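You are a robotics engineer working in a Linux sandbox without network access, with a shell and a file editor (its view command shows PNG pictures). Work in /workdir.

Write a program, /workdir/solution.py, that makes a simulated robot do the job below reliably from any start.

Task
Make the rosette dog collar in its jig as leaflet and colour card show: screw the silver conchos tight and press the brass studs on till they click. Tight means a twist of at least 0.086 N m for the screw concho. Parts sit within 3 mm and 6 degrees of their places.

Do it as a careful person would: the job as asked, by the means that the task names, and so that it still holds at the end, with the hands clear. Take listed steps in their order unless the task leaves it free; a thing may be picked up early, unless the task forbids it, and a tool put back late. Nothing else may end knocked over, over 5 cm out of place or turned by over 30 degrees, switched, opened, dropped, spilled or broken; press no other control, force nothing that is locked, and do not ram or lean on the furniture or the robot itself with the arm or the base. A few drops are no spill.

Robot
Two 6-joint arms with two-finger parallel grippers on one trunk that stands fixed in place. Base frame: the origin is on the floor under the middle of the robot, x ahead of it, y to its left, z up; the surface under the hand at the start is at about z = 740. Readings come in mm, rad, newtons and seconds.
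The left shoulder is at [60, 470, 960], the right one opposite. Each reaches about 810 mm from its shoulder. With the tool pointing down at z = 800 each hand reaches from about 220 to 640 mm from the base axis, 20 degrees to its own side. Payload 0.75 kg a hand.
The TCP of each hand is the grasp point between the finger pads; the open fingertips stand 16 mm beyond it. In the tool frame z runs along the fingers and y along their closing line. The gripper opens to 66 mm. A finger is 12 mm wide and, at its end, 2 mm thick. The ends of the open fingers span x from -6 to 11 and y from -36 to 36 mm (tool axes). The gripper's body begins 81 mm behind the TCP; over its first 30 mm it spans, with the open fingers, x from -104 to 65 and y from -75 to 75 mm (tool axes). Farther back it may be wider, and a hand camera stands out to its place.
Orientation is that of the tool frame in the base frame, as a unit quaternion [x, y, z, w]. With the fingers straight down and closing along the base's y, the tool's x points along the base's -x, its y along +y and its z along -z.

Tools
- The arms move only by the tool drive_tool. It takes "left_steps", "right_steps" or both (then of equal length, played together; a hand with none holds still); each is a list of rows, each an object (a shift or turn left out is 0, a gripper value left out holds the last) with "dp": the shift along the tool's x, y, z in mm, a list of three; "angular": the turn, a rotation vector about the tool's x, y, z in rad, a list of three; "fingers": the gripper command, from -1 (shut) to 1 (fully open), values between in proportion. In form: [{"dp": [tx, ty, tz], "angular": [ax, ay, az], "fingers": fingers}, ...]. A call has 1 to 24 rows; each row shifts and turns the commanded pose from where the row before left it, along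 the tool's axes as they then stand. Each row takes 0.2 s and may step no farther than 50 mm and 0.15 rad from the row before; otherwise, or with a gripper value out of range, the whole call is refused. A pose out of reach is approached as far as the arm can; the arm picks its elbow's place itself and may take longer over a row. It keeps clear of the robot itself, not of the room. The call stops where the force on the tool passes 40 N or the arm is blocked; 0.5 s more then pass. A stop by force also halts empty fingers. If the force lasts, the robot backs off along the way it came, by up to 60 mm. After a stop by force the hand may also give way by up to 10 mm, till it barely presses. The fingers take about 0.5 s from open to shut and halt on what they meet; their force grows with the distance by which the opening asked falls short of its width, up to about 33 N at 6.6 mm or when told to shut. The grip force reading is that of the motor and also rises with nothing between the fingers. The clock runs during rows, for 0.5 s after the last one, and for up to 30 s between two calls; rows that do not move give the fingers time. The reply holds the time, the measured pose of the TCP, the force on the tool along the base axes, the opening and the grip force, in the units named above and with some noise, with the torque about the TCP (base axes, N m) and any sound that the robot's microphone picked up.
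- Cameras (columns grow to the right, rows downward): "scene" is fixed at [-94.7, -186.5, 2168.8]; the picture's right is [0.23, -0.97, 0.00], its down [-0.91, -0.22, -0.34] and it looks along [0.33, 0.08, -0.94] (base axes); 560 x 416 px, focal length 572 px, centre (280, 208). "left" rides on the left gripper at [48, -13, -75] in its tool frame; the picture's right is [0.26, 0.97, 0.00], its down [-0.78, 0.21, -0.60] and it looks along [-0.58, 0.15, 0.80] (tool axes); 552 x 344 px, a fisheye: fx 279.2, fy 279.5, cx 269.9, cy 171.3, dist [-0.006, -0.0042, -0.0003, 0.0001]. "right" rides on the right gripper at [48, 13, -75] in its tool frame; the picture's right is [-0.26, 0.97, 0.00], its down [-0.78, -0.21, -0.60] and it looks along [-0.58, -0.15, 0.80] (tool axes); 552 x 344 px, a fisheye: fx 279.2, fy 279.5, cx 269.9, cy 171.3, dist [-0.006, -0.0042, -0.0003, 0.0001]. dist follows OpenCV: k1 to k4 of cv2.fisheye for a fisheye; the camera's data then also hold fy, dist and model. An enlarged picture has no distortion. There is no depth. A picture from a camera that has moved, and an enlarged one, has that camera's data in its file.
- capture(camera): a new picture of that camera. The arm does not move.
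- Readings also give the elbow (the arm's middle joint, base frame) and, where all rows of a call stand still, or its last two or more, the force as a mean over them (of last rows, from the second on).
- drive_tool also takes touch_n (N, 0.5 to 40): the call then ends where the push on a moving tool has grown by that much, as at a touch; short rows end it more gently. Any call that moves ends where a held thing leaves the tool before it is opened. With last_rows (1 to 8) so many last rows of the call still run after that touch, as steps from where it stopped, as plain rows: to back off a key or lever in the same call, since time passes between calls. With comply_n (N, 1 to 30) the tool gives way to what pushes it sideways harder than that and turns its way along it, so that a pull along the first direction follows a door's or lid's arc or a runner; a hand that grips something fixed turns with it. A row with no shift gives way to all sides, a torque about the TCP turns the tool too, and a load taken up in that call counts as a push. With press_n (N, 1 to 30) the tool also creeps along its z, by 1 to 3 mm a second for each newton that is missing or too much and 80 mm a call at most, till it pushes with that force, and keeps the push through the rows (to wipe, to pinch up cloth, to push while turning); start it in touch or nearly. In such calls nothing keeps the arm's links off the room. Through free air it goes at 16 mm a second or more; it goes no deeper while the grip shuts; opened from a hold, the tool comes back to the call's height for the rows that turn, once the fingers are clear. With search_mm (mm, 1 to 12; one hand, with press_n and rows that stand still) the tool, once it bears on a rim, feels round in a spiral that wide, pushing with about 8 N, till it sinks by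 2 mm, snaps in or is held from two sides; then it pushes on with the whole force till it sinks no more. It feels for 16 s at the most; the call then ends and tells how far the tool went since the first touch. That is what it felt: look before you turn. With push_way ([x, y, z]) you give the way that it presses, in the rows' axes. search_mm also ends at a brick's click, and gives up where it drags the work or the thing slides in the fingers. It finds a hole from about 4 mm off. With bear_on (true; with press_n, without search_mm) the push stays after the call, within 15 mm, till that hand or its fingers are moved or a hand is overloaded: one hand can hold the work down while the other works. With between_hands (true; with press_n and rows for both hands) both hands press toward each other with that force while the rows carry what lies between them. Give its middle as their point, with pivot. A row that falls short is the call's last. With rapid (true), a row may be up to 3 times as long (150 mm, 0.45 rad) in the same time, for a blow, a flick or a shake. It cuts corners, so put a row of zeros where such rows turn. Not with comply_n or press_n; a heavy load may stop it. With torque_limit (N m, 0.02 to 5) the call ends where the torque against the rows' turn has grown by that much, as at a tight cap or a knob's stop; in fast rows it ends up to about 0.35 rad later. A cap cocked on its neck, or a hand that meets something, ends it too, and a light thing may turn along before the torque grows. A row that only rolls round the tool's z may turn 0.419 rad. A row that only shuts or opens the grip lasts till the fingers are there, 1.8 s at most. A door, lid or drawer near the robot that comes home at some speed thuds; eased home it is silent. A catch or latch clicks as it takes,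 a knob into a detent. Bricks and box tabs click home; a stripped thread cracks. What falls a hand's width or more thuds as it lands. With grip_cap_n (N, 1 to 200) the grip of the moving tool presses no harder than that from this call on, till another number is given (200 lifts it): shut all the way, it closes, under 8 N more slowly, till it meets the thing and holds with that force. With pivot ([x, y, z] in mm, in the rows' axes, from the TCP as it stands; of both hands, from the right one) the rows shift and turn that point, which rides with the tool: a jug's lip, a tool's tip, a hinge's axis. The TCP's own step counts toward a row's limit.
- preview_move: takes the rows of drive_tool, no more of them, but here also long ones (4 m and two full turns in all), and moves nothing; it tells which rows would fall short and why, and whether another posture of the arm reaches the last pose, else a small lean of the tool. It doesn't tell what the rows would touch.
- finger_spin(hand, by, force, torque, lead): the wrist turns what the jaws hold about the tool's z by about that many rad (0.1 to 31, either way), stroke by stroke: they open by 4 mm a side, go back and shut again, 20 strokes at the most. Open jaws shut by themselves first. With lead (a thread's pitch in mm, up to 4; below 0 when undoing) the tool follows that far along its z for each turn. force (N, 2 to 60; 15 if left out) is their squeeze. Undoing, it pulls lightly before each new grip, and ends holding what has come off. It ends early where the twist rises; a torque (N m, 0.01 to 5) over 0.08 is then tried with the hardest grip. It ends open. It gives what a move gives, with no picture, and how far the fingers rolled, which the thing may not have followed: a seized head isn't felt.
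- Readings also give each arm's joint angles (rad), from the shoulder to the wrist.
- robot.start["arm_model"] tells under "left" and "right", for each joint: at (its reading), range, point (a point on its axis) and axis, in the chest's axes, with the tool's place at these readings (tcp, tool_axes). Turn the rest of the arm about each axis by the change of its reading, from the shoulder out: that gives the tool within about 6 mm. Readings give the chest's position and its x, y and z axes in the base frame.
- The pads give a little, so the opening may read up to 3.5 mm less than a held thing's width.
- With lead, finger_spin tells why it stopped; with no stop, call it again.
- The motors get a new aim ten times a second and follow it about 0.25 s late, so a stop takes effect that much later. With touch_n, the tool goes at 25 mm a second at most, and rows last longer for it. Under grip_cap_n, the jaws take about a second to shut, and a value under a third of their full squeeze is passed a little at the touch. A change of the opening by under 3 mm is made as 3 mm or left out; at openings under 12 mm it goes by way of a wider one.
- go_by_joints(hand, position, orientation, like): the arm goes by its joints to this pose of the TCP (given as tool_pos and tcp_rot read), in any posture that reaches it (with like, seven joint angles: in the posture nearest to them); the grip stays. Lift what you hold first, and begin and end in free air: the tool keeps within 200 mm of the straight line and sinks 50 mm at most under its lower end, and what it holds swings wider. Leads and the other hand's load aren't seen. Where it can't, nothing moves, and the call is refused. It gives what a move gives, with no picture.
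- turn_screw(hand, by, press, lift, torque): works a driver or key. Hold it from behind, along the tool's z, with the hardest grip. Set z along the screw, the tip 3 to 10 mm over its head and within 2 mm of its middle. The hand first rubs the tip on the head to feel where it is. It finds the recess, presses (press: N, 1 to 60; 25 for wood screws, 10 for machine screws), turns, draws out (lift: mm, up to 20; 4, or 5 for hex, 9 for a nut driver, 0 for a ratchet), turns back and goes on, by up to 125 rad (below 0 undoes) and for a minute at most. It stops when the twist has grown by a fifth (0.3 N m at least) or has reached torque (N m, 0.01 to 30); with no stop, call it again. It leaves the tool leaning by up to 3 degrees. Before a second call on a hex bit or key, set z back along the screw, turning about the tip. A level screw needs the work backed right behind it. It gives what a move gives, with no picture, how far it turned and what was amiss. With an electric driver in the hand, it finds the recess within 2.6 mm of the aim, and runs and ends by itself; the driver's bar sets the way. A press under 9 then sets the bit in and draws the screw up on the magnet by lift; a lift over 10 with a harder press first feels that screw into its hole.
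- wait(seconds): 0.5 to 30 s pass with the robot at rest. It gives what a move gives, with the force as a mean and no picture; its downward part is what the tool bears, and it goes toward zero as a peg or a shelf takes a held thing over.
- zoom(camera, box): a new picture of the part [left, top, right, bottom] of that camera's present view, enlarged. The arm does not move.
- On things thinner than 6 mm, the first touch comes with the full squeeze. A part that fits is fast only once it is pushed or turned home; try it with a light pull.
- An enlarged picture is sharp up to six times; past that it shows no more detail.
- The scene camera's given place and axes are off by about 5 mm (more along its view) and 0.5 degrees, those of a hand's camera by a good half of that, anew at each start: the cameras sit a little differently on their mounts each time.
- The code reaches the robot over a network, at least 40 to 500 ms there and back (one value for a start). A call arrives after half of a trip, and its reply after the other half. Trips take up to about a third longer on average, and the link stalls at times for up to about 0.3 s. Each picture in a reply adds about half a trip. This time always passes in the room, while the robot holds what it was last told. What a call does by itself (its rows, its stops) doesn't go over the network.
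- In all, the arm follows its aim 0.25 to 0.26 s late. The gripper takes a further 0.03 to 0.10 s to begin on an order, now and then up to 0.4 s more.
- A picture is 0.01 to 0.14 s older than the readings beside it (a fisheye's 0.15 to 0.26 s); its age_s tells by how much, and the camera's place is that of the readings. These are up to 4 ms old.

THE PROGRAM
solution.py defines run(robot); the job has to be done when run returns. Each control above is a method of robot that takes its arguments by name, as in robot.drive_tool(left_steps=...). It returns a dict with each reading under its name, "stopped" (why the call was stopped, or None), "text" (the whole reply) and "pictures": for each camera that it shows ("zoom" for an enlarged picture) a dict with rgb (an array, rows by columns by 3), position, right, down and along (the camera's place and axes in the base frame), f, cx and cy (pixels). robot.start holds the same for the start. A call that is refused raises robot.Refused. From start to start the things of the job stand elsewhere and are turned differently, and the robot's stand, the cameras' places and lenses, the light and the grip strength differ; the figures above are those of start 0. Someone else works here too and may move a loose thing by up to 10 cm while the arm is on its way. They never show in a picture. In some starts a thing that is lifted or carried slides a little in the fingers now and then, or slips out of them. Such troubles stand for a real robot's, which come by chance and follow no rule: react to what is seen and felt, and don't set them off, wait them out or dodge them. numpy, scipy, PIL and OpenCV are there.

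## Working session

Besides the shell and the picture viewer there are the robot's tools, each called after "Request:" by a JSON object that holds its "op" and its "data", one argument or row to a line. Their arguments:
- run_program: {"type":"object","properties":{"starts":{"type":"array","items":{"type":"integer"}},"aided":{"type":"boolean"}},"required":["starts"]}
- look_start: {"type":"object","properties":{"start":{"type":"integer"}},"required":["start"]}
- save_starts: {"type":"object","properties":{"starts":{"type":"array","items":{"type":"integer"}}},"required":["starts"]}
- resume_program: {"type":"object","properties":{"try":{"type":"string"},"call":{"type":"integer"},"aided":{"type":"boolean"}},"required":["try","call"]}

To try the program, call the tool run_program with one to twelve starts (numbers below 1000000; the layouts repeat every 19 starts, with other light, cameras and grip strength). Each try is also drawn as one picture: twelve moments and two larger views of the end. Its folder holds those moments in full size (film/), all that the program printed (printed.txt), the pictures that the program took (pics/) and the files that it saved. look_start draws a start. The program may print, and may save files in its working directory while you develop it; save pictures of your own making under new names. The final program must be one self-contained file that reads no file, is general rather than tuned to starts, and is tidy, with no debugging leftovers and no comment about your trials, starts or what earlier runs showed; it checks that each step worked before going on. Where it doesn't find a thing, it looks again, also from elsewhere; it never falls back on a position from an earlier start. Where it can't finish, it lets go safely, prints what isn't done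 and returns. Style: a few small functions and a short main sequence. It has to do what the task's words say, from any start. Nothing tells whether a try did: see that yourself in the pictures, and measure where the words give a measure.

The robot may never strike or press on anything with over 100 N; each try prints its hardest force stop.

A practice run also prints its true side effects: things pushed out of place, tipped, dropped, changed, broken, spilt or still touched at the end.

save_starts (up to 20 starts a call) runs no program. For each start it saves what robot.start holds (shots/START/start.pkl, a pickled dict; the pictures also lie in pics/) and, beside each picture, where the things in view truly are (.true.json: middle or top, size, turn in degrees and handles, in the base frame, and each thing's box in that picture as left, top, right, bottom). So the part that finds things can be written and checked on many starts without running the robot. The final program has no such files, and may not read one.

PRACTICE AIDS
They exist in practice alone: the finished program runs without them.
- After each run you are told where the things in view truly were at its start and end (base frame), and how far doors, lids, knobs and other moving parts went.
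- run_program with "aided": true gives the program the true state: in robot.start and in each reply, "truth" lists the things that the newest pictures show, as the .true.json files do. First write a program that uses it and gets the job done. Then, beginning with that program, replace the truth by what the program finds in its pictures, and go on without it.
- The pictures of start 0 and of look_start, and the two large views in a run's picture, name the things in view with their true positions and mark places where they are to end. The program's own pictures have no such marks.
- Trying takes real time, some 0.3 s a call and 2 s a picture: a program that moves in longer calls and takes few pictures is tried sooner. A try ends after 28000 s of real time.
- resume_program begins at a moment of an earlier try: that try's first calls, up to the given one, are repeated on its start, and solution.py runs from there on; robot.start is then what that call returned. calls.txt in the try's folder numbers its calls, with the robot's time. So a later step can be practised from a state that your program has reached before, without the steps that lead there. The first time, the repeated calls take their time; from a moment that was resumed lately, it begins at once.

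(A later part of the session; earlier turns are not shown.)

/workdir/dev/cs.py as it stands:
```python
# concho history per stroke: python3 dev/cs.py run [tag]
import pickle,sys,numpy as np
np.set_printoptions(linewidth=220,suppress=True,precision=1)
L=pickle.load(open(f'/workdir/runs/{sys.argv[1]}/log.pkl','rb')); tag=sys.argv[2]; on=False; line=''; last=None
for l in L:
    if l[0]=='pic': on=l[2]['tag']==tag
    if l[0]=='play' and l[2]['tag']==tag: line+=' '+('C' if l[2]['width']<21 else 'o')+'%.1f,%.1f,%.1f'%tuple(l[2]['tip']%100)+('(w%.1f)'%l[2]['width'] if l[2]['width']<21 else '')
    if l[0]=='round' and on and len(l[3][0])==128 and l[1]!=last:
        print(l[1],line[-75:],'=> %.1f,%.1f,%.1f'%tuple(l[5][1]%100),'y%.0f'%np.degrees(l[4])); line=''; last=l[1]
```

```bash
cd /workdir; sed -n '/===== stud on post 1/,$p' runs/052_start60/trace.txt | grep -v "fish\|settle" | cut -c1-130; python3 dev/cs.py 052_start60 "concho on post 7" | tail -7
```

```text
#1312 ===== stud on post 1 t 2824 cpu 391
#1322 level 0 left h -87 l 35 [ 0.94 -0.01 -1.5 ]
#1322 post [531.49 122.39 762.9 ] d [ 0.16 -0.66  0.  ] c 0.84
#1327 sight stud zoom [379.66 -45.15 739.95] d [-0.52  0.66  0.1 ] yaw 0.0 c 0.98
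#1330 lower by 4.2 in 2 [-0.1  -0.05 -1.04]
#1336 sight stud zoom [531.23 122.46 770.39] d [-0.56  0.54 -0.11] yaw 0.0 c 0.57
#1343 lower by 9.3 in 5 [ 1.01 -0.6   3.06]
#1343 thread end [ 1.01 -0.6  -2.94]
#1344 bear 6 [533.11 121.53 761.31] [-0.9, 0.9, 12.4]
#1345 !!  ['heard: snap']
#1345 bear 10 [532.45 121.88 760.55] [2.9, -1.8, 12.5]
#1348 ===== stud on post 2 t 2897 cpu 396
#1355 level 1 left h -84 l 35 [ 1.15 -0.01 -1.5 ]
#1355 post [531.61  95.16 762.9 ] d [ 0.07 -0.88  0.  ] c 0.89
#1360 sight stud zoom [546.01 245.12 739.02] d [-0.91  0.33 -0.85] yaw 0.0 c 0.98
#1363 lower by 3.6 in 1 [-1.56 -0.95  0.11]
#1369 sight stud zoom [531.85  95.9  772.45] d [-0.47  0.27  0.29] yaw 0.0 c 0.57
#1380 lower by 9.7 in 6 [ 0.54 -0.78  3.72]
#1380 thread end [ 0.54 -0.78 -2.28]
#1381 bear 6 [532.54  93.59 762.81] [0.0, -0.2, 10.5]
#1382 bear 10 [532.39  93.67 762.45] [10.1, -4.7, 14.4]
#1383 !!  ['heard: snap']
#1383 bear 14 [531.97  94.34 761.44] [3.5, -4.0, 15.0]
#1386 ===== stud on post 4 t 2957 cpu 401
#1397 level 3 right h 30 l 35 [-0.6  -0.05 -2.4 ]
#1397 post [529.5  12.2 762. ] d [-0.29 -1.3   0.  ] c 0.83
#1403 sight stud zoom [ 421.86 -280.22  736.62] d [ 0.2   0.02 -3.25] yaw 0.0 c 0.98
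#1405 lower by 2.6 in 1 [-0.1  -0.8   0.72]
#1411 sight stud zoom [528.92  11.37 763.1 ] d [ 0.36  0.5  -2.27] yaw 0.0 c 0.40
#1418 lower by 8.7 in 5 [0.72 0.75 2.76]
#1418 thread end [ 0.72  0.75 -3.24]
#1419 !!  ['heard: snap']
#1419 bear 6 [529.6   12.41 762.68] [5.9, 9.7, 10.2]
#1422 ===== stud on post 6 t 3032 cpu 406
#1431 level 5 right h 81 l 35 [ 0.65  0.   -1.5 ]
#1431 post [530.49 -69.84 762.9 ] d [-0.54  1.61  0.  ] c 0.88
#1437 sight stud zoom [ 390.63 -220.86  737.26] d [-0.64  0.13 -2.62] yaw 0.0 c 0.98
#1441 lower by 3.5 in 3 [ 0.78 -0.12  0.7 ]
#1447 sight stud zoom [530.37 -69.3  769.46] d [ 0.16  0.03 -0.73] yaw 0.0 c 0.40
#1456 lower by 8.4 in 5 [0.77 0.72 1.31]
#1456 thread end [ 0.77  0.72 -4.69]
#1457 bear 6 [530.84 -69.57 762.2 ] [-0.6, 0.4, 11.1]
#1458 !!  ['heard: snap']
#1458 bear 10 [530.19 -69.68 761.01] [11.1, 7.2, 13.3]
#1461 ===== stud on post 8 t 3102 cpu 411
#1470 level 7 right h -27 l 35 [-0.11 -0.04 -2.1 ]
#1470 post [ 529.35 -151.31  762.3 ] d [-0.92  2.69  0.  ] c 0.87
#1476 sight stud zoom [ 462.36 -315.97  736.58] d [-0.52  0.33 -3.33] yaw 0.0 c 0.98
#1478 lower by 3.4 in 1 [1.26 0.92 0.61]
#1484 sight stud zoom [ 529.12 -151.26  770.27] d [-0.21  0.04 -0.45] yaw 0.0 c 0.38
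#1492 lower by 8.7 in 7 [0.63 0.23 2.05]
#1492 thread end [ 0.63  0.23 -3.95]
#1493 bear 6 [ 529.72 -150.81  761.12] [6.3, 7.4, 11.7]
#1494 !!  ['heard: snap']
#1494 bear 10 [ 529.14 -150.91  760.12] [-2.3, -3.8, 13.1]
#1497 ===== stud on post 9 t 3165 cpu 415
#1505 level 8 right h 96 l 35 [ 2.56  0.   -3.  ]
#1505 post [ 532.1  -178.99  761.4 ] d [-0.85  1.96  0.  ] c 0.81
#1510 sight stud zoom [ 366.27 -332.56  737.06] d [-0.67 -0.13 -2.79] yaw 0.0 c 0.97
#1515 lower by 3.4 in 2 [1.06 0.52 0.7 ]
#1521 sight stud zoom [ 531.83 -179.92  767.09] d [ 0.51  0.1  -1.74] yaw 0.0 c 0.39
#1529 lower by 10.2 in 6 [-0.03  0.45  1.72]
#1529 thread end [-0.03  0.45 -4.28]
#1530 !!  ['heard: snap']
#1530 bear 6 [ 530.72 -179.24  760.04] [-4.2, -0.5, 10.8]
#1533 ===== clearing the hands t 3228 cpu 419
#1536 *** The collar is done.
#1536 *** t 3239 cpu 419
1294  C29.9,86.1,70.4(w18.0) o31.3,84.5,69.4 => 30.4,84.8,66.5 y17
1297  C29.6,85.0,69.5(w18.0) o30.6,85.3,69.7 => 30.9,84.9,66.6 y7
1300  C30.2,85.9,69.6(w18.0) o30.6,84.8,69.1 => 30.7,85.0,66.6 y7
1303  C29.6,85.2,68.9(w18.0) o30.7,84.9,69.7 => 30.7,85.4,66.6 y2
1306  C30.0,85.2,68.8(w18.0) o31.9,85.2,69.5 => 30.8,85.6,66.4 y21
1309  C29.6,84.6,68.1(w18.0) o31.6,85.3,69.2 => 30.8,85.7,66.3 y21
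1312  C29.4,85.0,68.3(w18.0) o30.9,84.9,68.8 => 30.7,85.7,66.3 y21
```

```bash
cd /workdir; ls; wc -l src/*.py; cat tools/build.sh
```

```text
__pycache__
bak
dev
pics
runs
shots
solution.py
src
start0
tools
  160 src/a_geom.py
  285 src/b_view.py
  166 src/c_arm.py
   96 src/d_plan.py
  137 src/e_survey.py
  166 src/f_bench.py
  133 src/g_strap.py
  206 src/h_carry.py
  194 src/i_fit.py
   28 src/z_main.py
 1571 total
#!/bin/bash
cd /workdir; cat src/[a-z]_*.py "$@" > solution.py; python3 -m py_compile solution.py
```

```bash
cd /workdir; cat src/a_geom.py src/b_view.py src/c_arm.py
```

```text
"""Make the rosette dog collar: face strap, large and small rosettes, conchos, studs."""
import contextlib
import itertools
from collections import namedtuple

import cv2
import numpy as np
from scipy import ndimage
from scipy.spatial.transform import Rotation

# ---------------------------------------------------------------- the kit (mm)
TABLE = 740.0
RAIL, COLLAR, PINS = TABLE + 14.5, TABLE + 16.0, TABLE + 18.0       # PINS: where the board holds its rosettes
JIG_HALF, JIG_ENDS = 29.8, (-265.0, 244.2)
POSTS = np.array([152, 125, 85, 42.5, 0, -42.5, -85, -125, -152])    # from the buckle on
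LONG = (2, 4, 6)
LARGE_COLOURS, SMALL_COLOURS = ('teal', 'red', 'purple'), ('yellow', 'white', 'orange')     # as on the colour card
LAYERS = COLLAR + np.array([4, 8.8])       # where large and small rosettes lie
POST_TOPS = COLLAR + np.array([17.4 if i in LONG else 8.4 for i in range(9)])
PETAL, FLUTE = np.pi / 6, np.pi / 8
TIGHT = 0.086       # N m
SLIP_LEVER = 0.0045     # N m of twist that the pads pass to a concho before they slip, for each newton of squeeze
UP = np.array([0.0, 0.0, 1.0])
TIP = np.array([-2.2, 0, 15.8])     # the lower corner of the fingertips, in tool axes


class Trouble(Exception):
    """A step that did not work."""


def require(condition, complaint):
    if not condition:
        raise Trouble(complaint)


# ---------------------------------------------------------------- geometry
def rz(a):
    c, s = np.cos(a), np.sin(a)
    return np.array([[c, -s, 0], [s, c, 0], [0, 0, 1.0]])


def ry(a):
    c, s = np.cos(a), np.sin(a)
    return np.array([[c, 0, s], [0, 1.0, 0], [-s, 0, c]])


def turn(vector):
    return Rotation.from_rotvec(vector).as_matrix()


def rotvec(matrix):
    return Rotation.from_matrix(matrix).as_rotvec()


def norm(v):
    return np.linalg.norm(v, axis=-1)


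def unit(v):
    return v / norm(v)[..., None]


def wrapped(angle, period=2 * np.pi):
    return (angle + period / 2) % period - period / 2


def pose_variance(shift, twist):
    return np.diag(np.repeat([shift, twist], 3) ** 2.0)


def eased(count):
    """Shares of a move that starts and ends gently."""
    return (1 - np.cos(np.linspace(0, np.pi, count + 1)[1:])) / 2


def leaning(heading, lean):
    """Tool axes with the fingers leaning toward a heading and the camera above them."""
    return rz(heading + np.pi) @ ry(np.pi + lean)


def heading_of(axes):
    return np.arctan2(axes[0, 1], -axes[1, 1])


def robust_fit(residuals, x, steps, prior, scale, rounds=5):
    """Gauss-Newton with Cauchy weights; prior is (mean, spread) of x."""
    x = np.array(x, float)
    mean, spread = prior
    for _ in range(rounds):
        r = residuals(x)
        slope = np.array([(residuals(x + d) - r) / d.sum() for d in np.diag(steps)]).T
        weighted = slope.T / (scale ** 2 + r ** 2)
        x -= np.linalg.solve(weighted @ slope + np.diag(1.0 / np.square(spread)),
                             weighted @ r + (x - mean) / np.square(spread))
    return x


def finger_points(width, side, step=9):
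    """Points on the outline of one finger, in tool axes."""
    z = np.r_[np.arange(16, -22, -step), -22, -38, -52, -64, -75]
    edges = np.c_[np.interp(-z, [-16, 38, 52, 75], [-2.2, -20, -28, -21]),
                  np.interp(-z, [-16, 38, 52, 75], [6.5, 22, 30, 21])]
    faces = np.c_[np.interp(-z, [0, 55], [0, 4]), np.interp(-z, [-16, 9, 39, 52], [2, 13, 24, 28])]
    return np.array([[x, side * (width / 2 + y), k] for k, xs, ys in zip(z, edges, faces)
                     for x in (*xs, xs.mean()) for y in ys])


class Chain:
    """Kinematics of one arm, with all joints counted the way of the right arm."""

    def __init__(self, start, side):
        model = start['arm_model'][side]
        points = np.array(model['point'])
        way = np.sign(model['axis'][0][2])
        self.signs = np.array([way, 1, 1, way, 1, way])
        at = np.delete(model['at'], 2) * self.signs
        self.shoulder = points[1] + start['chest position']
        self.upper = (rz(at[0]) @ ry(at[1])).T @ (points[3] - points[1]) * [1, 0, 1]
        self.fore, self.tool = norm(points[5] - points[3]), norm(model['tcp'] - points[5])

    def frames(self, q):
        """Place and axes of the tool, and a point and direction for each joint."""
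        base = rz(q[0])
        fore = base @ ry(q[1] + q[2])
        rolled = fore @ rz(q[3])
        axes = rolled @ ry(q[4]) @ rz(q[5])
        elbow = self.shoulder + base @ ry(q[1]) @ self.upper
        wrist = elbow + fore[:, 2] * self.fore
        points = np.array([self.shoulder, self.shoulder, elbow, wrist, wrist, wrist])
        ways = np.array([UP, base[:, 1], base[:, 1], fore[:, 2], rolled[:, 1], axes[:, 2]])
        return wrist + axes[:, 2] * self.tool, axes, points, ways

    def forward(self, q):
        return self.frames(q)[:2]

    def jacobian(self, q, point=(0, 0, 0)):
        place, axes, points, ways = self.frames(q)
        return np.vstack([np.cross(ways, place + axes @ point - points).T, ways.T])

    def loads(self, q):
        """The arm's own weight on each joint, as a lever in metres."""
        place, _, points, ways = self.frames(q)
        links = np.array([points[2] - points[1], points[3] - points[2], place - points[3]])
        shares = np.array([[0, 0, 0], [1, .62, .25], [0, .62, .25], [0, 0, .25], [0, 0, .25], [0, 0, 0]])
        return (np.cross(shares @ links, -UP) * ways).sum(1) / 1000

    def inverse(self, place, axes):
        wrist = place - axes[:, 2] * self.tool - self.shoulder
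        upper, skew = norm(self.upper), np.arctan2(self.upper[0], self.upper[2])
        cosine = (wrist @ wrist - upper ** 2 - self.fore ** 2) / (2 * upper * self.fore)
        bend = np.arccos(np.clip(cosine, -1, 1))
        base = np.arctan2(wrist[1], wrist[0])
        lift = (np.arctan2(np.hypot(*wrist[:2]), wrist[2]) - skew
                - np.arctan2(self.fore * np.sin(bend), upper + self.fore * np.cos(bend)))
        rest = (rz(base) @ ry(lift + bend + skew)).T @ axes
        return np.array([base, lift, bend + skew, np.arctan2(rest[1, 2], rest[0, 2]),
                         np.arccos(np.clip(rest[2, 2], -1, 1)), np.arctan2(rest[2, 1], -rest[2, 0])])


ERROR_SPREAD = np.r_[[0.03] * 3, [0.05] * 3, [0.005] * 3, [0.02] * 4]    # joints, camera, sag

# ---------------------------------------------------------------- pictures
class View:
    """One picture, with its camera placed where the arm's calibration says it is."""

    def __init__(self, picture, arm):
        self.picture, self.arm, self.q, self.width = picture, arm, arm.q.copy(), arm.width
        self.rgb = picture['rgb']
        self.fisheye = picture.get('model') == 'fisheye'
        place, axes = arm.chain.forward(self.q)
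        self.mount = axes.T @ (picture['position'] - place)
        self.gaze = axes.T @ np.column_stack([picture[k] for k in ('right', 'down', 'along')])
        self.locate()

    def locate(self, errors=None):
        errors = self.arm.errors if errors is None else errors
        self.tip, self.tool = self.arm.true_pose(self.q, errors)
        skew = self.tool @ turn(errors[6:9])
        self.eye = self.tip + skew @ (self.mount + self.arm.camera_shift - TIP)
        self.axes = skew @ self.gaze
        return self

    def project(self, points):
        c = self.picture
        x, y, z = np.moveaxis((points - self.eye) @ self.axes, -1, 0)
        if self.fisheye:
            off = np.hypot(x, y) + 1e-9
            angle = np.arctan2(off, z)
            gain = angle * np.polyval([*c['dist'][::-1], 1], angle ** 2) / off
        else:
            gain = 1 / np.maximum(z, 1e-3)
        return np.stack([c['cx'] + c['f'] * gain * x, c['cy'] + c.get('fy', c['f']) * gain * y], -1)

    def hidden(self):
        """Mask of the pixels behind the fingers or outside the lens' circle."""
        c = self.picture
        rows, columns = np.ogrid[:self.rgb.shape[0], :self.rgb.shape[1]]
        mask = np.uint8(np.hypot(columns - c['cx'], rows - c['cy']) > 1.1 * c['f'])
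        for side in (-1, 1):
            outline = self.project(self.tip + (finger_points(self.width, side) - TIP) @ self.tool.T)
            for i in range(0, len(outline) - 6, 6):
                cv2.fillConvexPoly(mask, cv2.convexHull(outline[i:i + 12].clip(-5e3, 5e3).astype(np.int32)), 1)
        return mask

    def sees(self, points, slant=1.2):
        """Which points lie in the open, and not too far to the side for their depth."""
        free = 1 - cv2.dilate(self.hidden(), np.ones((7, 7)))
        rays = points - self.eye
        return (self.sample(free, points) > 0) & (norm(rays[..., :2]) < -slant * rays[..., 2])

    def logs(self, blur=0.7):
        """Logarithms of red, green and blue: their differences do not depend on shade."""
        return np.log(cv2.GaussianBlur(self.rgb.astype(np.float32), (0, 0), blur) + 4)

    def sample(self, image, points, outside=0):
        """The values of a picture-sized array at points of the room."""
        uv = self.project(points).astype(np.float32)
        values = cv2.remap(image, uv[..., 0], uv[..., 1], cv2.INTER_LINEAR, borderValue=(outside,) * 3)
        return values.reshape(points.shape[:-1] + image.shape[2:])


def edge_field(logs, blur, power, faint=0.1):
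    """Strength and doubled direction of the colour edges at each pixel."""
    colours = cv2.GaussianBlur(logs, (0, 0), blur) @ np.float32([[.2, 1, 0], [.2, -1, -1], [.2, 0, 1]])
    du, dv = (cv2.Sobel(colours, -1, *order, scale=2.5 * blur / 8) for order in ((1, 0), (0, 1)))
    uu, vv, uv = (product @ np.ones(3, np.float32) for product in (du * du, dv * dv, du * dv))
    return np.dstack([uu - vv, 2 * uv]) / ((uu + vv + faint ** 2) ** power)[..., None]


def match(view, outline, along, start, spans, seen=None, nodes=11):
    """Search, coarse to fine, for the numbers that lay an outline on a picture's edges.

    outline turns the numbers into points of the room, and along is the outline's direction there.
    Gives the numbers and the share of the outline that the picture bears out."""
    x, spans = np.array(start, float), np.array(spans, float)
    lattice = np.stack(np.meshgrid(*[np.linspace(-1, 1, nodes)] * len(x)), -1).reshape(-1, len(x))
    seen = 1 - cv2.dilate(view.hidden(), np.ones((9, 9))) if seen is None else seen
    finest = 0.8 if view.fisheye else 1.6

    def support(pixels, power):
        u, v = np.moveaxis(pixels, -1, 0).astype(np.float32)
        field = cv2.remap(edge_field(view.logs(0.5), blur, power) * seen[..., None], u, v, cv2.INTER_LINEAR)
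        return (field * facing).sum(2).mean(1)

    while True:
        pixels = view.project(outline(x))
        du, dv = unit(view.project(outline(x) + 0.1 * along) - pixels).T
        facing = np.c_[dv * dv - du * du, -2 * du * dv]
        flows = np.array([view.project(outline(x + d)) - pixels for d in np.diag(spans)])
        step = np.median(norm(flows), 1).max() * 2 / (nodes - 1)
        blur = max(0.5 * step, finest)
        x += spans * lattice[support(pixels + np.tensordot(lattice, flows, 1), 0.75).argmax()]
        spans *= 3.6 / (nodes - 1)
        if step < 0.2 * finest:
            return x, support(view.project(outline(x))[None], 1)[0]


def circle(radius, count):
    """Points of a level circle about the origin, and its direction at them."""
    angles = np.linspace(0, 2 * np.pi, count, endpoint=False)
    spokes = np.c_[np.cos(angles), np.sin(angles), 0 * angles]
    return radius * spokes, np.cross(UP, spokes)


def rings(*sizes):
    """The outline of a turned part from its level rings, each (radius, height)."""
    points, along = circle(1, 72)
    return np.vstack([radius * points + height * UP for radius, height in sizes]), np.tile(along, (len(sizes), 1))


def petals(radius):
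    """The outline of a rosette with a petal along x, and its hole."""
    points, along = (part[np.r_[-5:6]] for part in circle(0.26 * radius, 36))
    arcs = [((points + [0.74 * radius, 0, 3.3]) @ rz(i * PETAL).T, along @ rz(i * PETAL).T) for i in range(12)]
    return tuple(map(np.vstack, zip(*arcs, rings((2.95, 4)))))


def flutes():
    """The outline of a concho's knurled rim."""
    corners = circle(1, 32)[0] * np.tile([9.5, 8.8], 16)[:, None] + 8 * UP
    along = np.roll(corners, -1, 0) - corners
    return np.vstack([corners + share * along for share in (0.15, 0.4, 0.6, 0.85)]), np.tile(unit(along), (4, 1))


def find_round(view, outline, guess, reach, depth, yaw=0.0):
    """How clearly a round thing shows near a guess, and its place."""
    points, along = (part @ rz(yaw).T for part in outline)
    ways = np.array([[1, 0, 0], [0, 1, 0], unit(view.eye - guess)])
    x, clarity = match(view, lambda x: guess + x @ ways + points, along, (0, 0, 0), (reach, reach, depth))
    return clarity, guess + x @ ways


def find_petals(view, outline, guess):
    """Clarity, place and exact yaw of a rosette that lies close to a guess."""
    points, along = outline
    x, clarity = match(view, lambda x: guess + x[:3] + points @ rz(x[3]).T, along, (0, 0, 0, 0),
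                       (1.5, 1.5, 2.5, PETAL / 2), nodes=7)
    return clarity, guess + x[:3], wrapped(x[3], PETAL)


def flute_pattern(yaw):
    """What edge_field gives along a concho's rim, in a level picture of ten pixels to the millimetre."""
    points, along = (part[:, :2] @ rz(yaw)[:2, :2].T for part in flutes())
    pattern = np.zeros((201, 201, 2), np.float32)
    pattern[tuple(np.rint(10 * points + 100).astype(int).T)] = np.c_[along ** 2 @ [1, -1], -2 * along.prod(1)] / len(points)
    return pattern


def find_concho(view, guess, reach, depth):
    """Clarity, place and yaw of a concho in an enlarged picture; its rim is faint on light leather, so all are tried."""
    logs, seen = view.logs(0.5), 1 - cv2.dilate(view.hidden(), np.ones((9, 9)))
    yaws, fits = FLUTE * np.arange(12) / 12, []
    for foot in guess + np.outer(np.linspace(-depth, depth, 7), unit(view.eye - guess)):
        points = grid(foot[:2], [reach + 10] * 2, 0.1, foot[2] + 8)
        field = edge_field(view.sample(logs, points), 1.8, 1, 0.01) * view.sample(seen, points)[..., None]
        scores = np.array([cv2.matchTemplate(field, flute_pattern(yaw), cv2.TM_CCORR) for yaw in yaws])
        scores -= 0.7 * np.roll(scores, 6, 0)
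        k, i, j = np.unravel_index(scores.argmax(), scores.shape)
        fits.append((scores.max(), points[i + 100, j + 100] - 8 * UP, yaws[k]))
    return max(fits, key=lambda fit: fit[0])


def camera_shift(view):
    """How far the camera sits from its nominal place, by the outline of the fingertips."""
    corners = np.array([[-2.2, 0, 15.8], [6.4, 0, 15.7], [6.6, 1.8, 17.5], [-8.8, 1.5, -6],
                        [8.3, 0.5, -6], [11.8, 11.8, -6]]) + [0, view.width / 2, 0]
    points, along = [], []
    for tip in (corners, corners * [1, -1, 1]):
        tip = view.tip + (tip - TIP) @ view.tool.T
        hull = cv2.convexHull(view.project(tip).astype(np.float32), returnPoints=False)[:, 0]
        for i, j in zip(hull, np.roll(hull, -1)):
< truncated lines 332-343 >
    return np.stack(np.meshgrid(xs, ys, [z], indexing='ij'), -1)[:, :, 0]


WARM, DARK = (1, 0, -1), (0, -1, 0)     # mixes of log red, green and blue


def jig_outline(jig, eye):
    """Edge points of jig and collar: place, outward direction and what fades outward."""
    edges = []
    for side in (-1, 1):
        facing = side * (eye[0] - jig[0]) > JIG_HALF
        for y in np.arange(JIG_ENDS[0] + 8, JIG_ENDS[1] - 4, 7):
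            edges.append((side * JIG_HALF, y, TABLE if facing else RAIL, side, 0, *WARM))
        inner = (16.5, RAIL) if side * (eye[0] - jig[0]) > -150 else (14.7, COLLAR)
        for y in np.arange(-220, 180, 7):
            edges.append((side * inner[0], y, inner[1], side, 0, *DARK))
        end = JIG_ENDS[side > 0]
        for x in np.arange(-26, 27, 3):
            edges.append((x, end, TABLE if side * (eye[1] - jig[1] - end) > 0 else RAIL, 0, side, *WARM))
    edges = np.array(edges)
    return edges[:, :3] + [*jig, 0], np.c_[edges[:, 3:5], np.zeros(len(edges))], edges[:, 5:]


def trace_edges(view, points, outward, mixes, reach):
    """Look across each expected edge; gives which were found, their pixels and normals."""
    pixels = view.project(points)
    along = view.project(points + np.cross(outward, UP)) - pixels
    normals = unit(along[:, ::-1] * [-1, 1])
    normals *= np.sign(((view.project(points + outward) - pixels) * normals).sum(1))[:, None]
    offsets = np.arange(-reach - 2, reach + 2.1, 0.5)
    u, v = (pixels[:, None] + offsets[:, None] * normals[:, None]).astype(np.float32).transpose(2, 0, 1)
    profile = (cv2.remap(view.logs(), u, v, cv2.INTER_LINEAR) * mixes[:, None]).sum(2)
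    covered = cv2.remap(cv2.dilate(view.hidden(), np.ones((21, 21))), u, v, cv2.INTER_NEAREST, borderValue=1)
    fall = -ndimage.gaussian_filter1d(profile, 1.2, axis=1, order=1) * 2
    best = np.argmax((fall * (1 - 0.3 * (offsets / reach) ** 2))[:, 4:-4], 1) + 4
    rows = np.arange(len(points))
    before, peak, after = (fall[rows, best + k] for k in (-1, 0, 1))
    found = (peak > 0.06) & (peak >= np.maximum(before, after)) & (covered[rows, best] == 0)
    shift = offsets[best] + 0.25 * (before - after) / np.minimum(before - 2 * peak + after, -1e-9)
    return found, pixels + shift[:, None] * normals, normals


def spot_jig(view, guess, spread):
    """Where the jig seems to lie in a view, as (middle, yaw): a dark band between two warm rails."""
    logs, seen = view.logs(1.0), 1 - view.hidden().astype(np.float32)
    best = (12,)
    for yaw in np.radians(np.arange(-10, 10.1, 1.25)):
        points = grid((0, 0), (spread + 46, spread + 270), 2, 0) @ rz(yaw).T + [*guess, RAIL]
        flat = ndimage.uniform_filter1d(view.sample(logs, points), 4, axis=0)
        green, warm = flat[..., 1], flat @ np.float32(WARM)
        contrasts = [np.minimum(np.roll(green, 11 * s, 0) - green,
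                                np.roll(warm, 11 * s, 0) - np.roll(warm, 21 * s, 0)) for s in (-1, 1)]
        whole = ndimage.minimum_filter1d(view.sample(seen, points), 43, axis=0, mode='constant') > 0.9
        votes = (np.clip(np.minimum(*contrasts) / 0.3, 0, 1) - 0.35) * whole
        totals = ndimage.uniform_filter1d(votes, 245, axis=1, mode='constant')[:, 130:-140] * 245
        totals -= 2 * np.abs(np.linspace(-1, 1, totals.shape[1]))
        i, j = np.unravel_index(totals.argmax(), totals.shape)
        if totals[i, j] > best[0]:
            best = (totals[i, j], points[i, j + 135, :2], yaw)
    return best[1:]


def fit_errors(arms, jig, sightings, scale):
    """Joint offsets, sag and camera mounts of both arms and the jig's place, from its edges."""
    def residuals(x):
        parts = []
        for view, points, pixels, normals in sightings:
            view.locate(x[2:].reshape(2, -1)[arms.index(view.arm)])
            parts.append(((view.project(points + [*x[:2], 0]) - pixels) * normals).sum(1))
        return np.concatenate(parts)

    spread = np.r_[50, 50, ERROR_SPREAD, ERROR_SPREAD]
    x = robust_fit(residuals, np.r_[jig, arms[0].errors, arms[1].errors], spread / 200,
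                   (np.r_[jig, np.zeros(26)], spread / 4), scale, 3)
    arms[0].errors, arms[1].errors = x[2:].reshape(2, -1)
    return x[:2]


def sight_jig(view, jig, reaches, seems):
    """The jig's edges in a view: their places on the jig, their pixels and their normals."""
    points, outward, mixes = jig_outline(jig, view.eye)
    points -= [*jig, 0]
    middle, yaw = seems
    parts = []
    for part, reach in zip((outward[:, 1] == 0, outward[:, 1] != 0), reaches):
        found, pixels, normals = trace_edges(view, points[part] @ rz(yaw).T + [*middle, 0], outward[part], mixes[part], reach)
        parts.append((points[part][found], pixels[found], normals[found]))
    return (view, *map(np.concatenate, zip(*parts)))


def calibrate(arms, views, jig):
    """Fit both arms' errors and the jig's place to the survey's views, ever more narrowly."""
    for arm in arms:
        arm.camera_shift = np.median([camera_shift(view) for view in views if view.arm is arm], 0)
    for spread, reaches, scale in ((50, (8, 50), 12), (24, (6, 50), 6), (0, (6, 30), 3),
                                   (0, (4, 10), 1.2), (0, (3, 3), 0.6)):
        seems = [spot_jig(view.locate(), jig, spread) if spread else (jig, 0) for view in views]
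        sightings = [sight_jig(view.locate(), jig, reaches, seen) for view, seen in zip(views, seems) if seen]
        jig = fit_errors(arms, jig, sightings, scale)
    for arm in arms:
        arm.table_tint = table_tint([view.locate() for view in views if view.arm is arm], jig)
    return jig

# ---------------------------------------------------------------- arms
class Arm:
    """One arm, steered in joint space so that sag and friction can be allowed for."""
    STIFFNESS = np.array([240, 240, 240, 65, 65, 65])       # N m for each rad that a motor's aim leads
    SAG = np.array([0, -60, -22, -140, -68, 0]) / 1000      # rad of lead for each metre of the weight's lever
    FRICTION = np.array([[2.7, 7, 4.5, 2, 3, 2.6], [0, 32, 10, 0, 0, 0]]) / 1000      # rad, and rad for each metre

    def __init__(self, robot, side):
        self.robot, self.side = robot, side
        self.chain = Chain(robot.start, side)
        self.errors, self.camera_shift = np.zeros(13), np.zeros(3)
        self.table_tint, self.clicked, self.barred = np.zeros(2), False, []
        self.note(robot.start)
        self.aim, self.owed = self.q.copy(), np.zeros(6)        # the joint angles that the motors are told
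        self.drift = np.linalg.solve(self.response(self.q), -self.SAG * self.chain.loads(self.q))
        self.doubt = pose_variance(10, 0.02)
        self.lens = View(robot.start['pictures'][side], self)

    def note(self, reply):
        """Take over the readings of a reply; the tool's pose refines the coarse joint angles."""
        self.reply = reply
        read = lambda name: np.array(reply[f'{self.side}_{name}'])
        q = np.delete(read('joint angles'), 2) * self.chain.signs
        place, axes = self.chain.forward(q)
        gap = np.r_[read('tool_pos') - place, rotvec(Rotation.from_quat(read('tcp_rot')).as_matrix() @ axes.T)]
        weights = np.repeat([10, 1400], 3)
        self.q = q + np.linalg.lstsq(np.vstack([self.chain.jacobian(q) * weights[:, None], np.eye(6) * 1800]),
                                     np.r_[gap * weights, np.zeros(6)], rcond=None)[0]
        self.width, self.squeeze = float(read('grip_width')), float(read('gripper_force'))
        self.clicked |= any(line.startswith('heard') and ('snap' in line or 'click' in line)
                            for line in reply['text'].splitlines())

    def offsets(self, q, errors):
        return errors[:6] + np.r_[0, errors[9:], 0] * self.chain.loads(q)

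    def true_pose(self, q=None, errors=None):
        """Where the fingertips truly are, and the tool's axes."""
        q = self.q if q is None else q
        place, axes = self.chain.forward(q + self.offsets(q, self.errors if errors is None else errors))
        return place + axes @ TIP, axes

    def solve(self, tip, axes):
        q = self.chain.inverse(tip - axes @ TIP, axes)
        return q - self.offsets(q, self.errors)

    def response(self, q):
        """How the joints answer a drift of the commanded pose: a shift, and a turn about the middle of the bench."""
        lever = np.eye(6)
        lever[:3, 3:] = np.cross(np.eye(3), self.chain.forward(q)[0] - [450, 0, 800]).T
        return np.linalg.solve(self.chain.jacobian(q), lever)

    def band(self, q):
        """Middle and half width of the range in which a motor's aim may lead without moving it."""
        loads = self.chain.loads(q)
        return self.SAG * loads + self.response(q) @ self.drift, self.FRICTION[0] + self.FRICTION[1] * abs(loads)

    def learn(self, goal, ran):
        """Correct the drift, as a Kalman filter does, by how far the joints that ran have missed a goal."""
        surprise = max(1, norm(self.true_pose(goal)[0] - self.true_pose()[0]) / 2.5) ** 4
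        self.doubt = self.doubt + pose_variance(0.12, 0.0003) * min(surprise, 2000)
        slope, jitter = self.response(self.q)[ran], np.linalg.inv(self.chain.jacobian(self.q))[ran]
        noise = jitter @ pose_variance(0.56, 0.0019) @ jitter.T + np.eye(len(slope)) * 0.001 ** 2
        gain = np.linalg.solve(slope @ self.doubt @ slope.T + noise, slope @ self.doubt).T
        self.drift = self.drift + gain @ (goal - self.q)[ran]
        self.doubt = self.doubt - gain @ slope @ self.doubt

    def play(self, aims, opening=None):
        """Send joint aims as rows, split where a row would be too long; what is rounded off is carried on."""
        rows, ends, aims = [], [self.aim], list(aims)
        while aims:
            (p0, r0), (p1, r1) = self.chain.forward(ends[-1]), self.chain.forward(aims[0])
            step = np.r_[r0.T @ (p1 - p0), rotvec(r0.T @ r1)] + self.owed
            shift, twist = step[:3].round(1), step[3:].round(4)
            if norm(shift) > 45 or norm(twist) > 0.14 or np.abs(aims[0] - ends[-1]).max() > 0.2:
                aims.insert(0, (ends[-1] + aims[0]) / 2)
            else:
                rows.append({'dp': shift.tolist(), 'angular': twist.tolist()})
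                ends.append(aims.pop(0))
                self.owed = step - np.r_[shift, twist]
        if opening is not None:
            rows[0]['fingers'] = float(np.clip(opening / 33 - 1, -1, 1))
        for i in range(0, len(rows), 24):
            self.note(self.robot.drive_tool(**{self.side + '_steps': rows[i:i + 24]}))
            self.aim = ends[i + 1:i + 25][-1]
            barred = 'out of reach' in self.reply['text']
            if barred or self.reply['stopped']:
                self.aim, self.doubt = self.q.copy(), self.doubt + pose_variance(4, 0.012)
                self.barred += [self.q] * barred
                raise Trouble(self.reply['stopped'] or 'a pose was out of reach')

    def follow(self, path, opening=None, forces=None):
        """Work the fingers, then move along joint angles, each motor leading by the edge of its friction band.

        In touch with something, forces tells how hard to bear down at each step. In free air the drift is learnt."""
        aims, last, runs = [] if opening is None else [self.aim], self.q, np.zeros(6)
        for q, force in zip(path, np.zeros(len(path)) if forces is None else forces):
            middle, half = self.band(q)
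            step = (q - last) * (np.abs(q - last) > 0.001)
            runs, last = runs * (runs * step >= 0) + step, last + step
            push = -force * self.chain.jacobian(q, TIP)[2] / 1000 / self.STIFFNESS
            aims.append(q + middle + push + half * np.where(runs, np.sign(runs), np.tanh(push / 0.001)))
        self.play(aims + aims[-1:], opening)
        if forces is None and np.abs(runs[1:3]).min() > 0.007:
            self.learn(path[-1], runs != 0)

    def glide(self, place, axes=None, speed=30, opening=None):
        """Move the tool in a straight line, easing in and out."""
        p0, r0 = self.true_pose()
        twist = np.zeros(3) if axes is None else rotvec(r0.T @ axes)
        count = int(1.4 * max(norm(place - p0) / speed, norm(twist) / 0.12)) + 2
        self.follow([self.solve(p0 + s * (place - p0), r0 @ turn(s * twist)) for s in eased(count)], opening)

    def settle(self, place, axes, within=0.7):
        """Run up to a pose from above and inside until it is met.

        Coming always the same way, every joint stops at the same edge of its friction band."""
        q = self.solve(place, axes)
        inward = unit((self.chain.shoulder - place) * [1, 1, 0])
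        run = q - self.solve(place + 5 * UP + 2.5 * inward, axes)
        run = np.copysign(np.maximum(abs(run), [0.0025, 0.009, 0.012, 0.005, 0.005, 0.005]), run)
        for tries in range(8):
            self.follow([q - run, q - run, q - run / 2, q])
            if norm((self.true_pose()[0] - place) * [1, 1, 0.5]) < within + 0.25 * tries:
                return
        raise Trouble('the hand does not come to rest in its place')

    def lower(self, place, axes):
        """Go down to a pose in short steps, bearing a little harder where the hand stalls; gives how far it fell short."""
        stalls, gap = 0, self.true_pose()[0][2] - place[2]
        while stalls < 3 and gap > 0.8:
            self.follow([self.solve(place + max(gap - 3, 0) * UP, axes)], None, [1.2 * stalls])
            before, gap = gap, self.true_pose()[0][2] - place[2]
            stalls += before - gap < 0.6
        return gap

    def rub(self, middle, radius, force):
        """Bear down and lead the fingertips round a small circle, with the joints that stick least."""
        angles = np.arange(14) * np.pi / 6
        rim = np.r_[np.c_[np.cos(angles), np.sin(angles)] * radius, [[0, 0]]] + (middle - self.true_pose()[0])[:2]
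        slope = self.chain.jacobian(self.q, TIP)[:2] * [0.2, 0, 0, 1, 1, 0]
        steps = rim @ np.linalg.pinv(slope).T * [0.2, 0, 0, 1, 1, 0]
        self.follow(self.q + steps, None, [force] * len(steps))

    def bear(self, force):
        """Bear down with a force where the hand stands; 0 takes the load off."""
        self.follow([self.q] * 2, None, [force] * 2)

    def grip(self, opening):
        self.play([self.aim] * 2, opening)
        return self.width

    def look(self):
        return View(self.robot.capture(camera=self.side)['pictures'][self.side], self)

    def zoom(self, point, radius):
        """An enlarged picture of the surroundings of a point."""
        lens = self.lens
        lens.q = self.q
        lens.locate()
        height, width = lens.rgb.shape[:2]
        half = np.clip(lens.picture['f'] * radius / norm(point - lens.eye), 46, height / 2)
        u, v = np.clip(lens.project(point), half, [width - half, height - half])
        box = [int(round(b)) for b in (u - half, v - half, u + half, v + half)]
        return View(self.robot.zoom(camera=self.side, box=box)['pictures']['zoom'], self)
```

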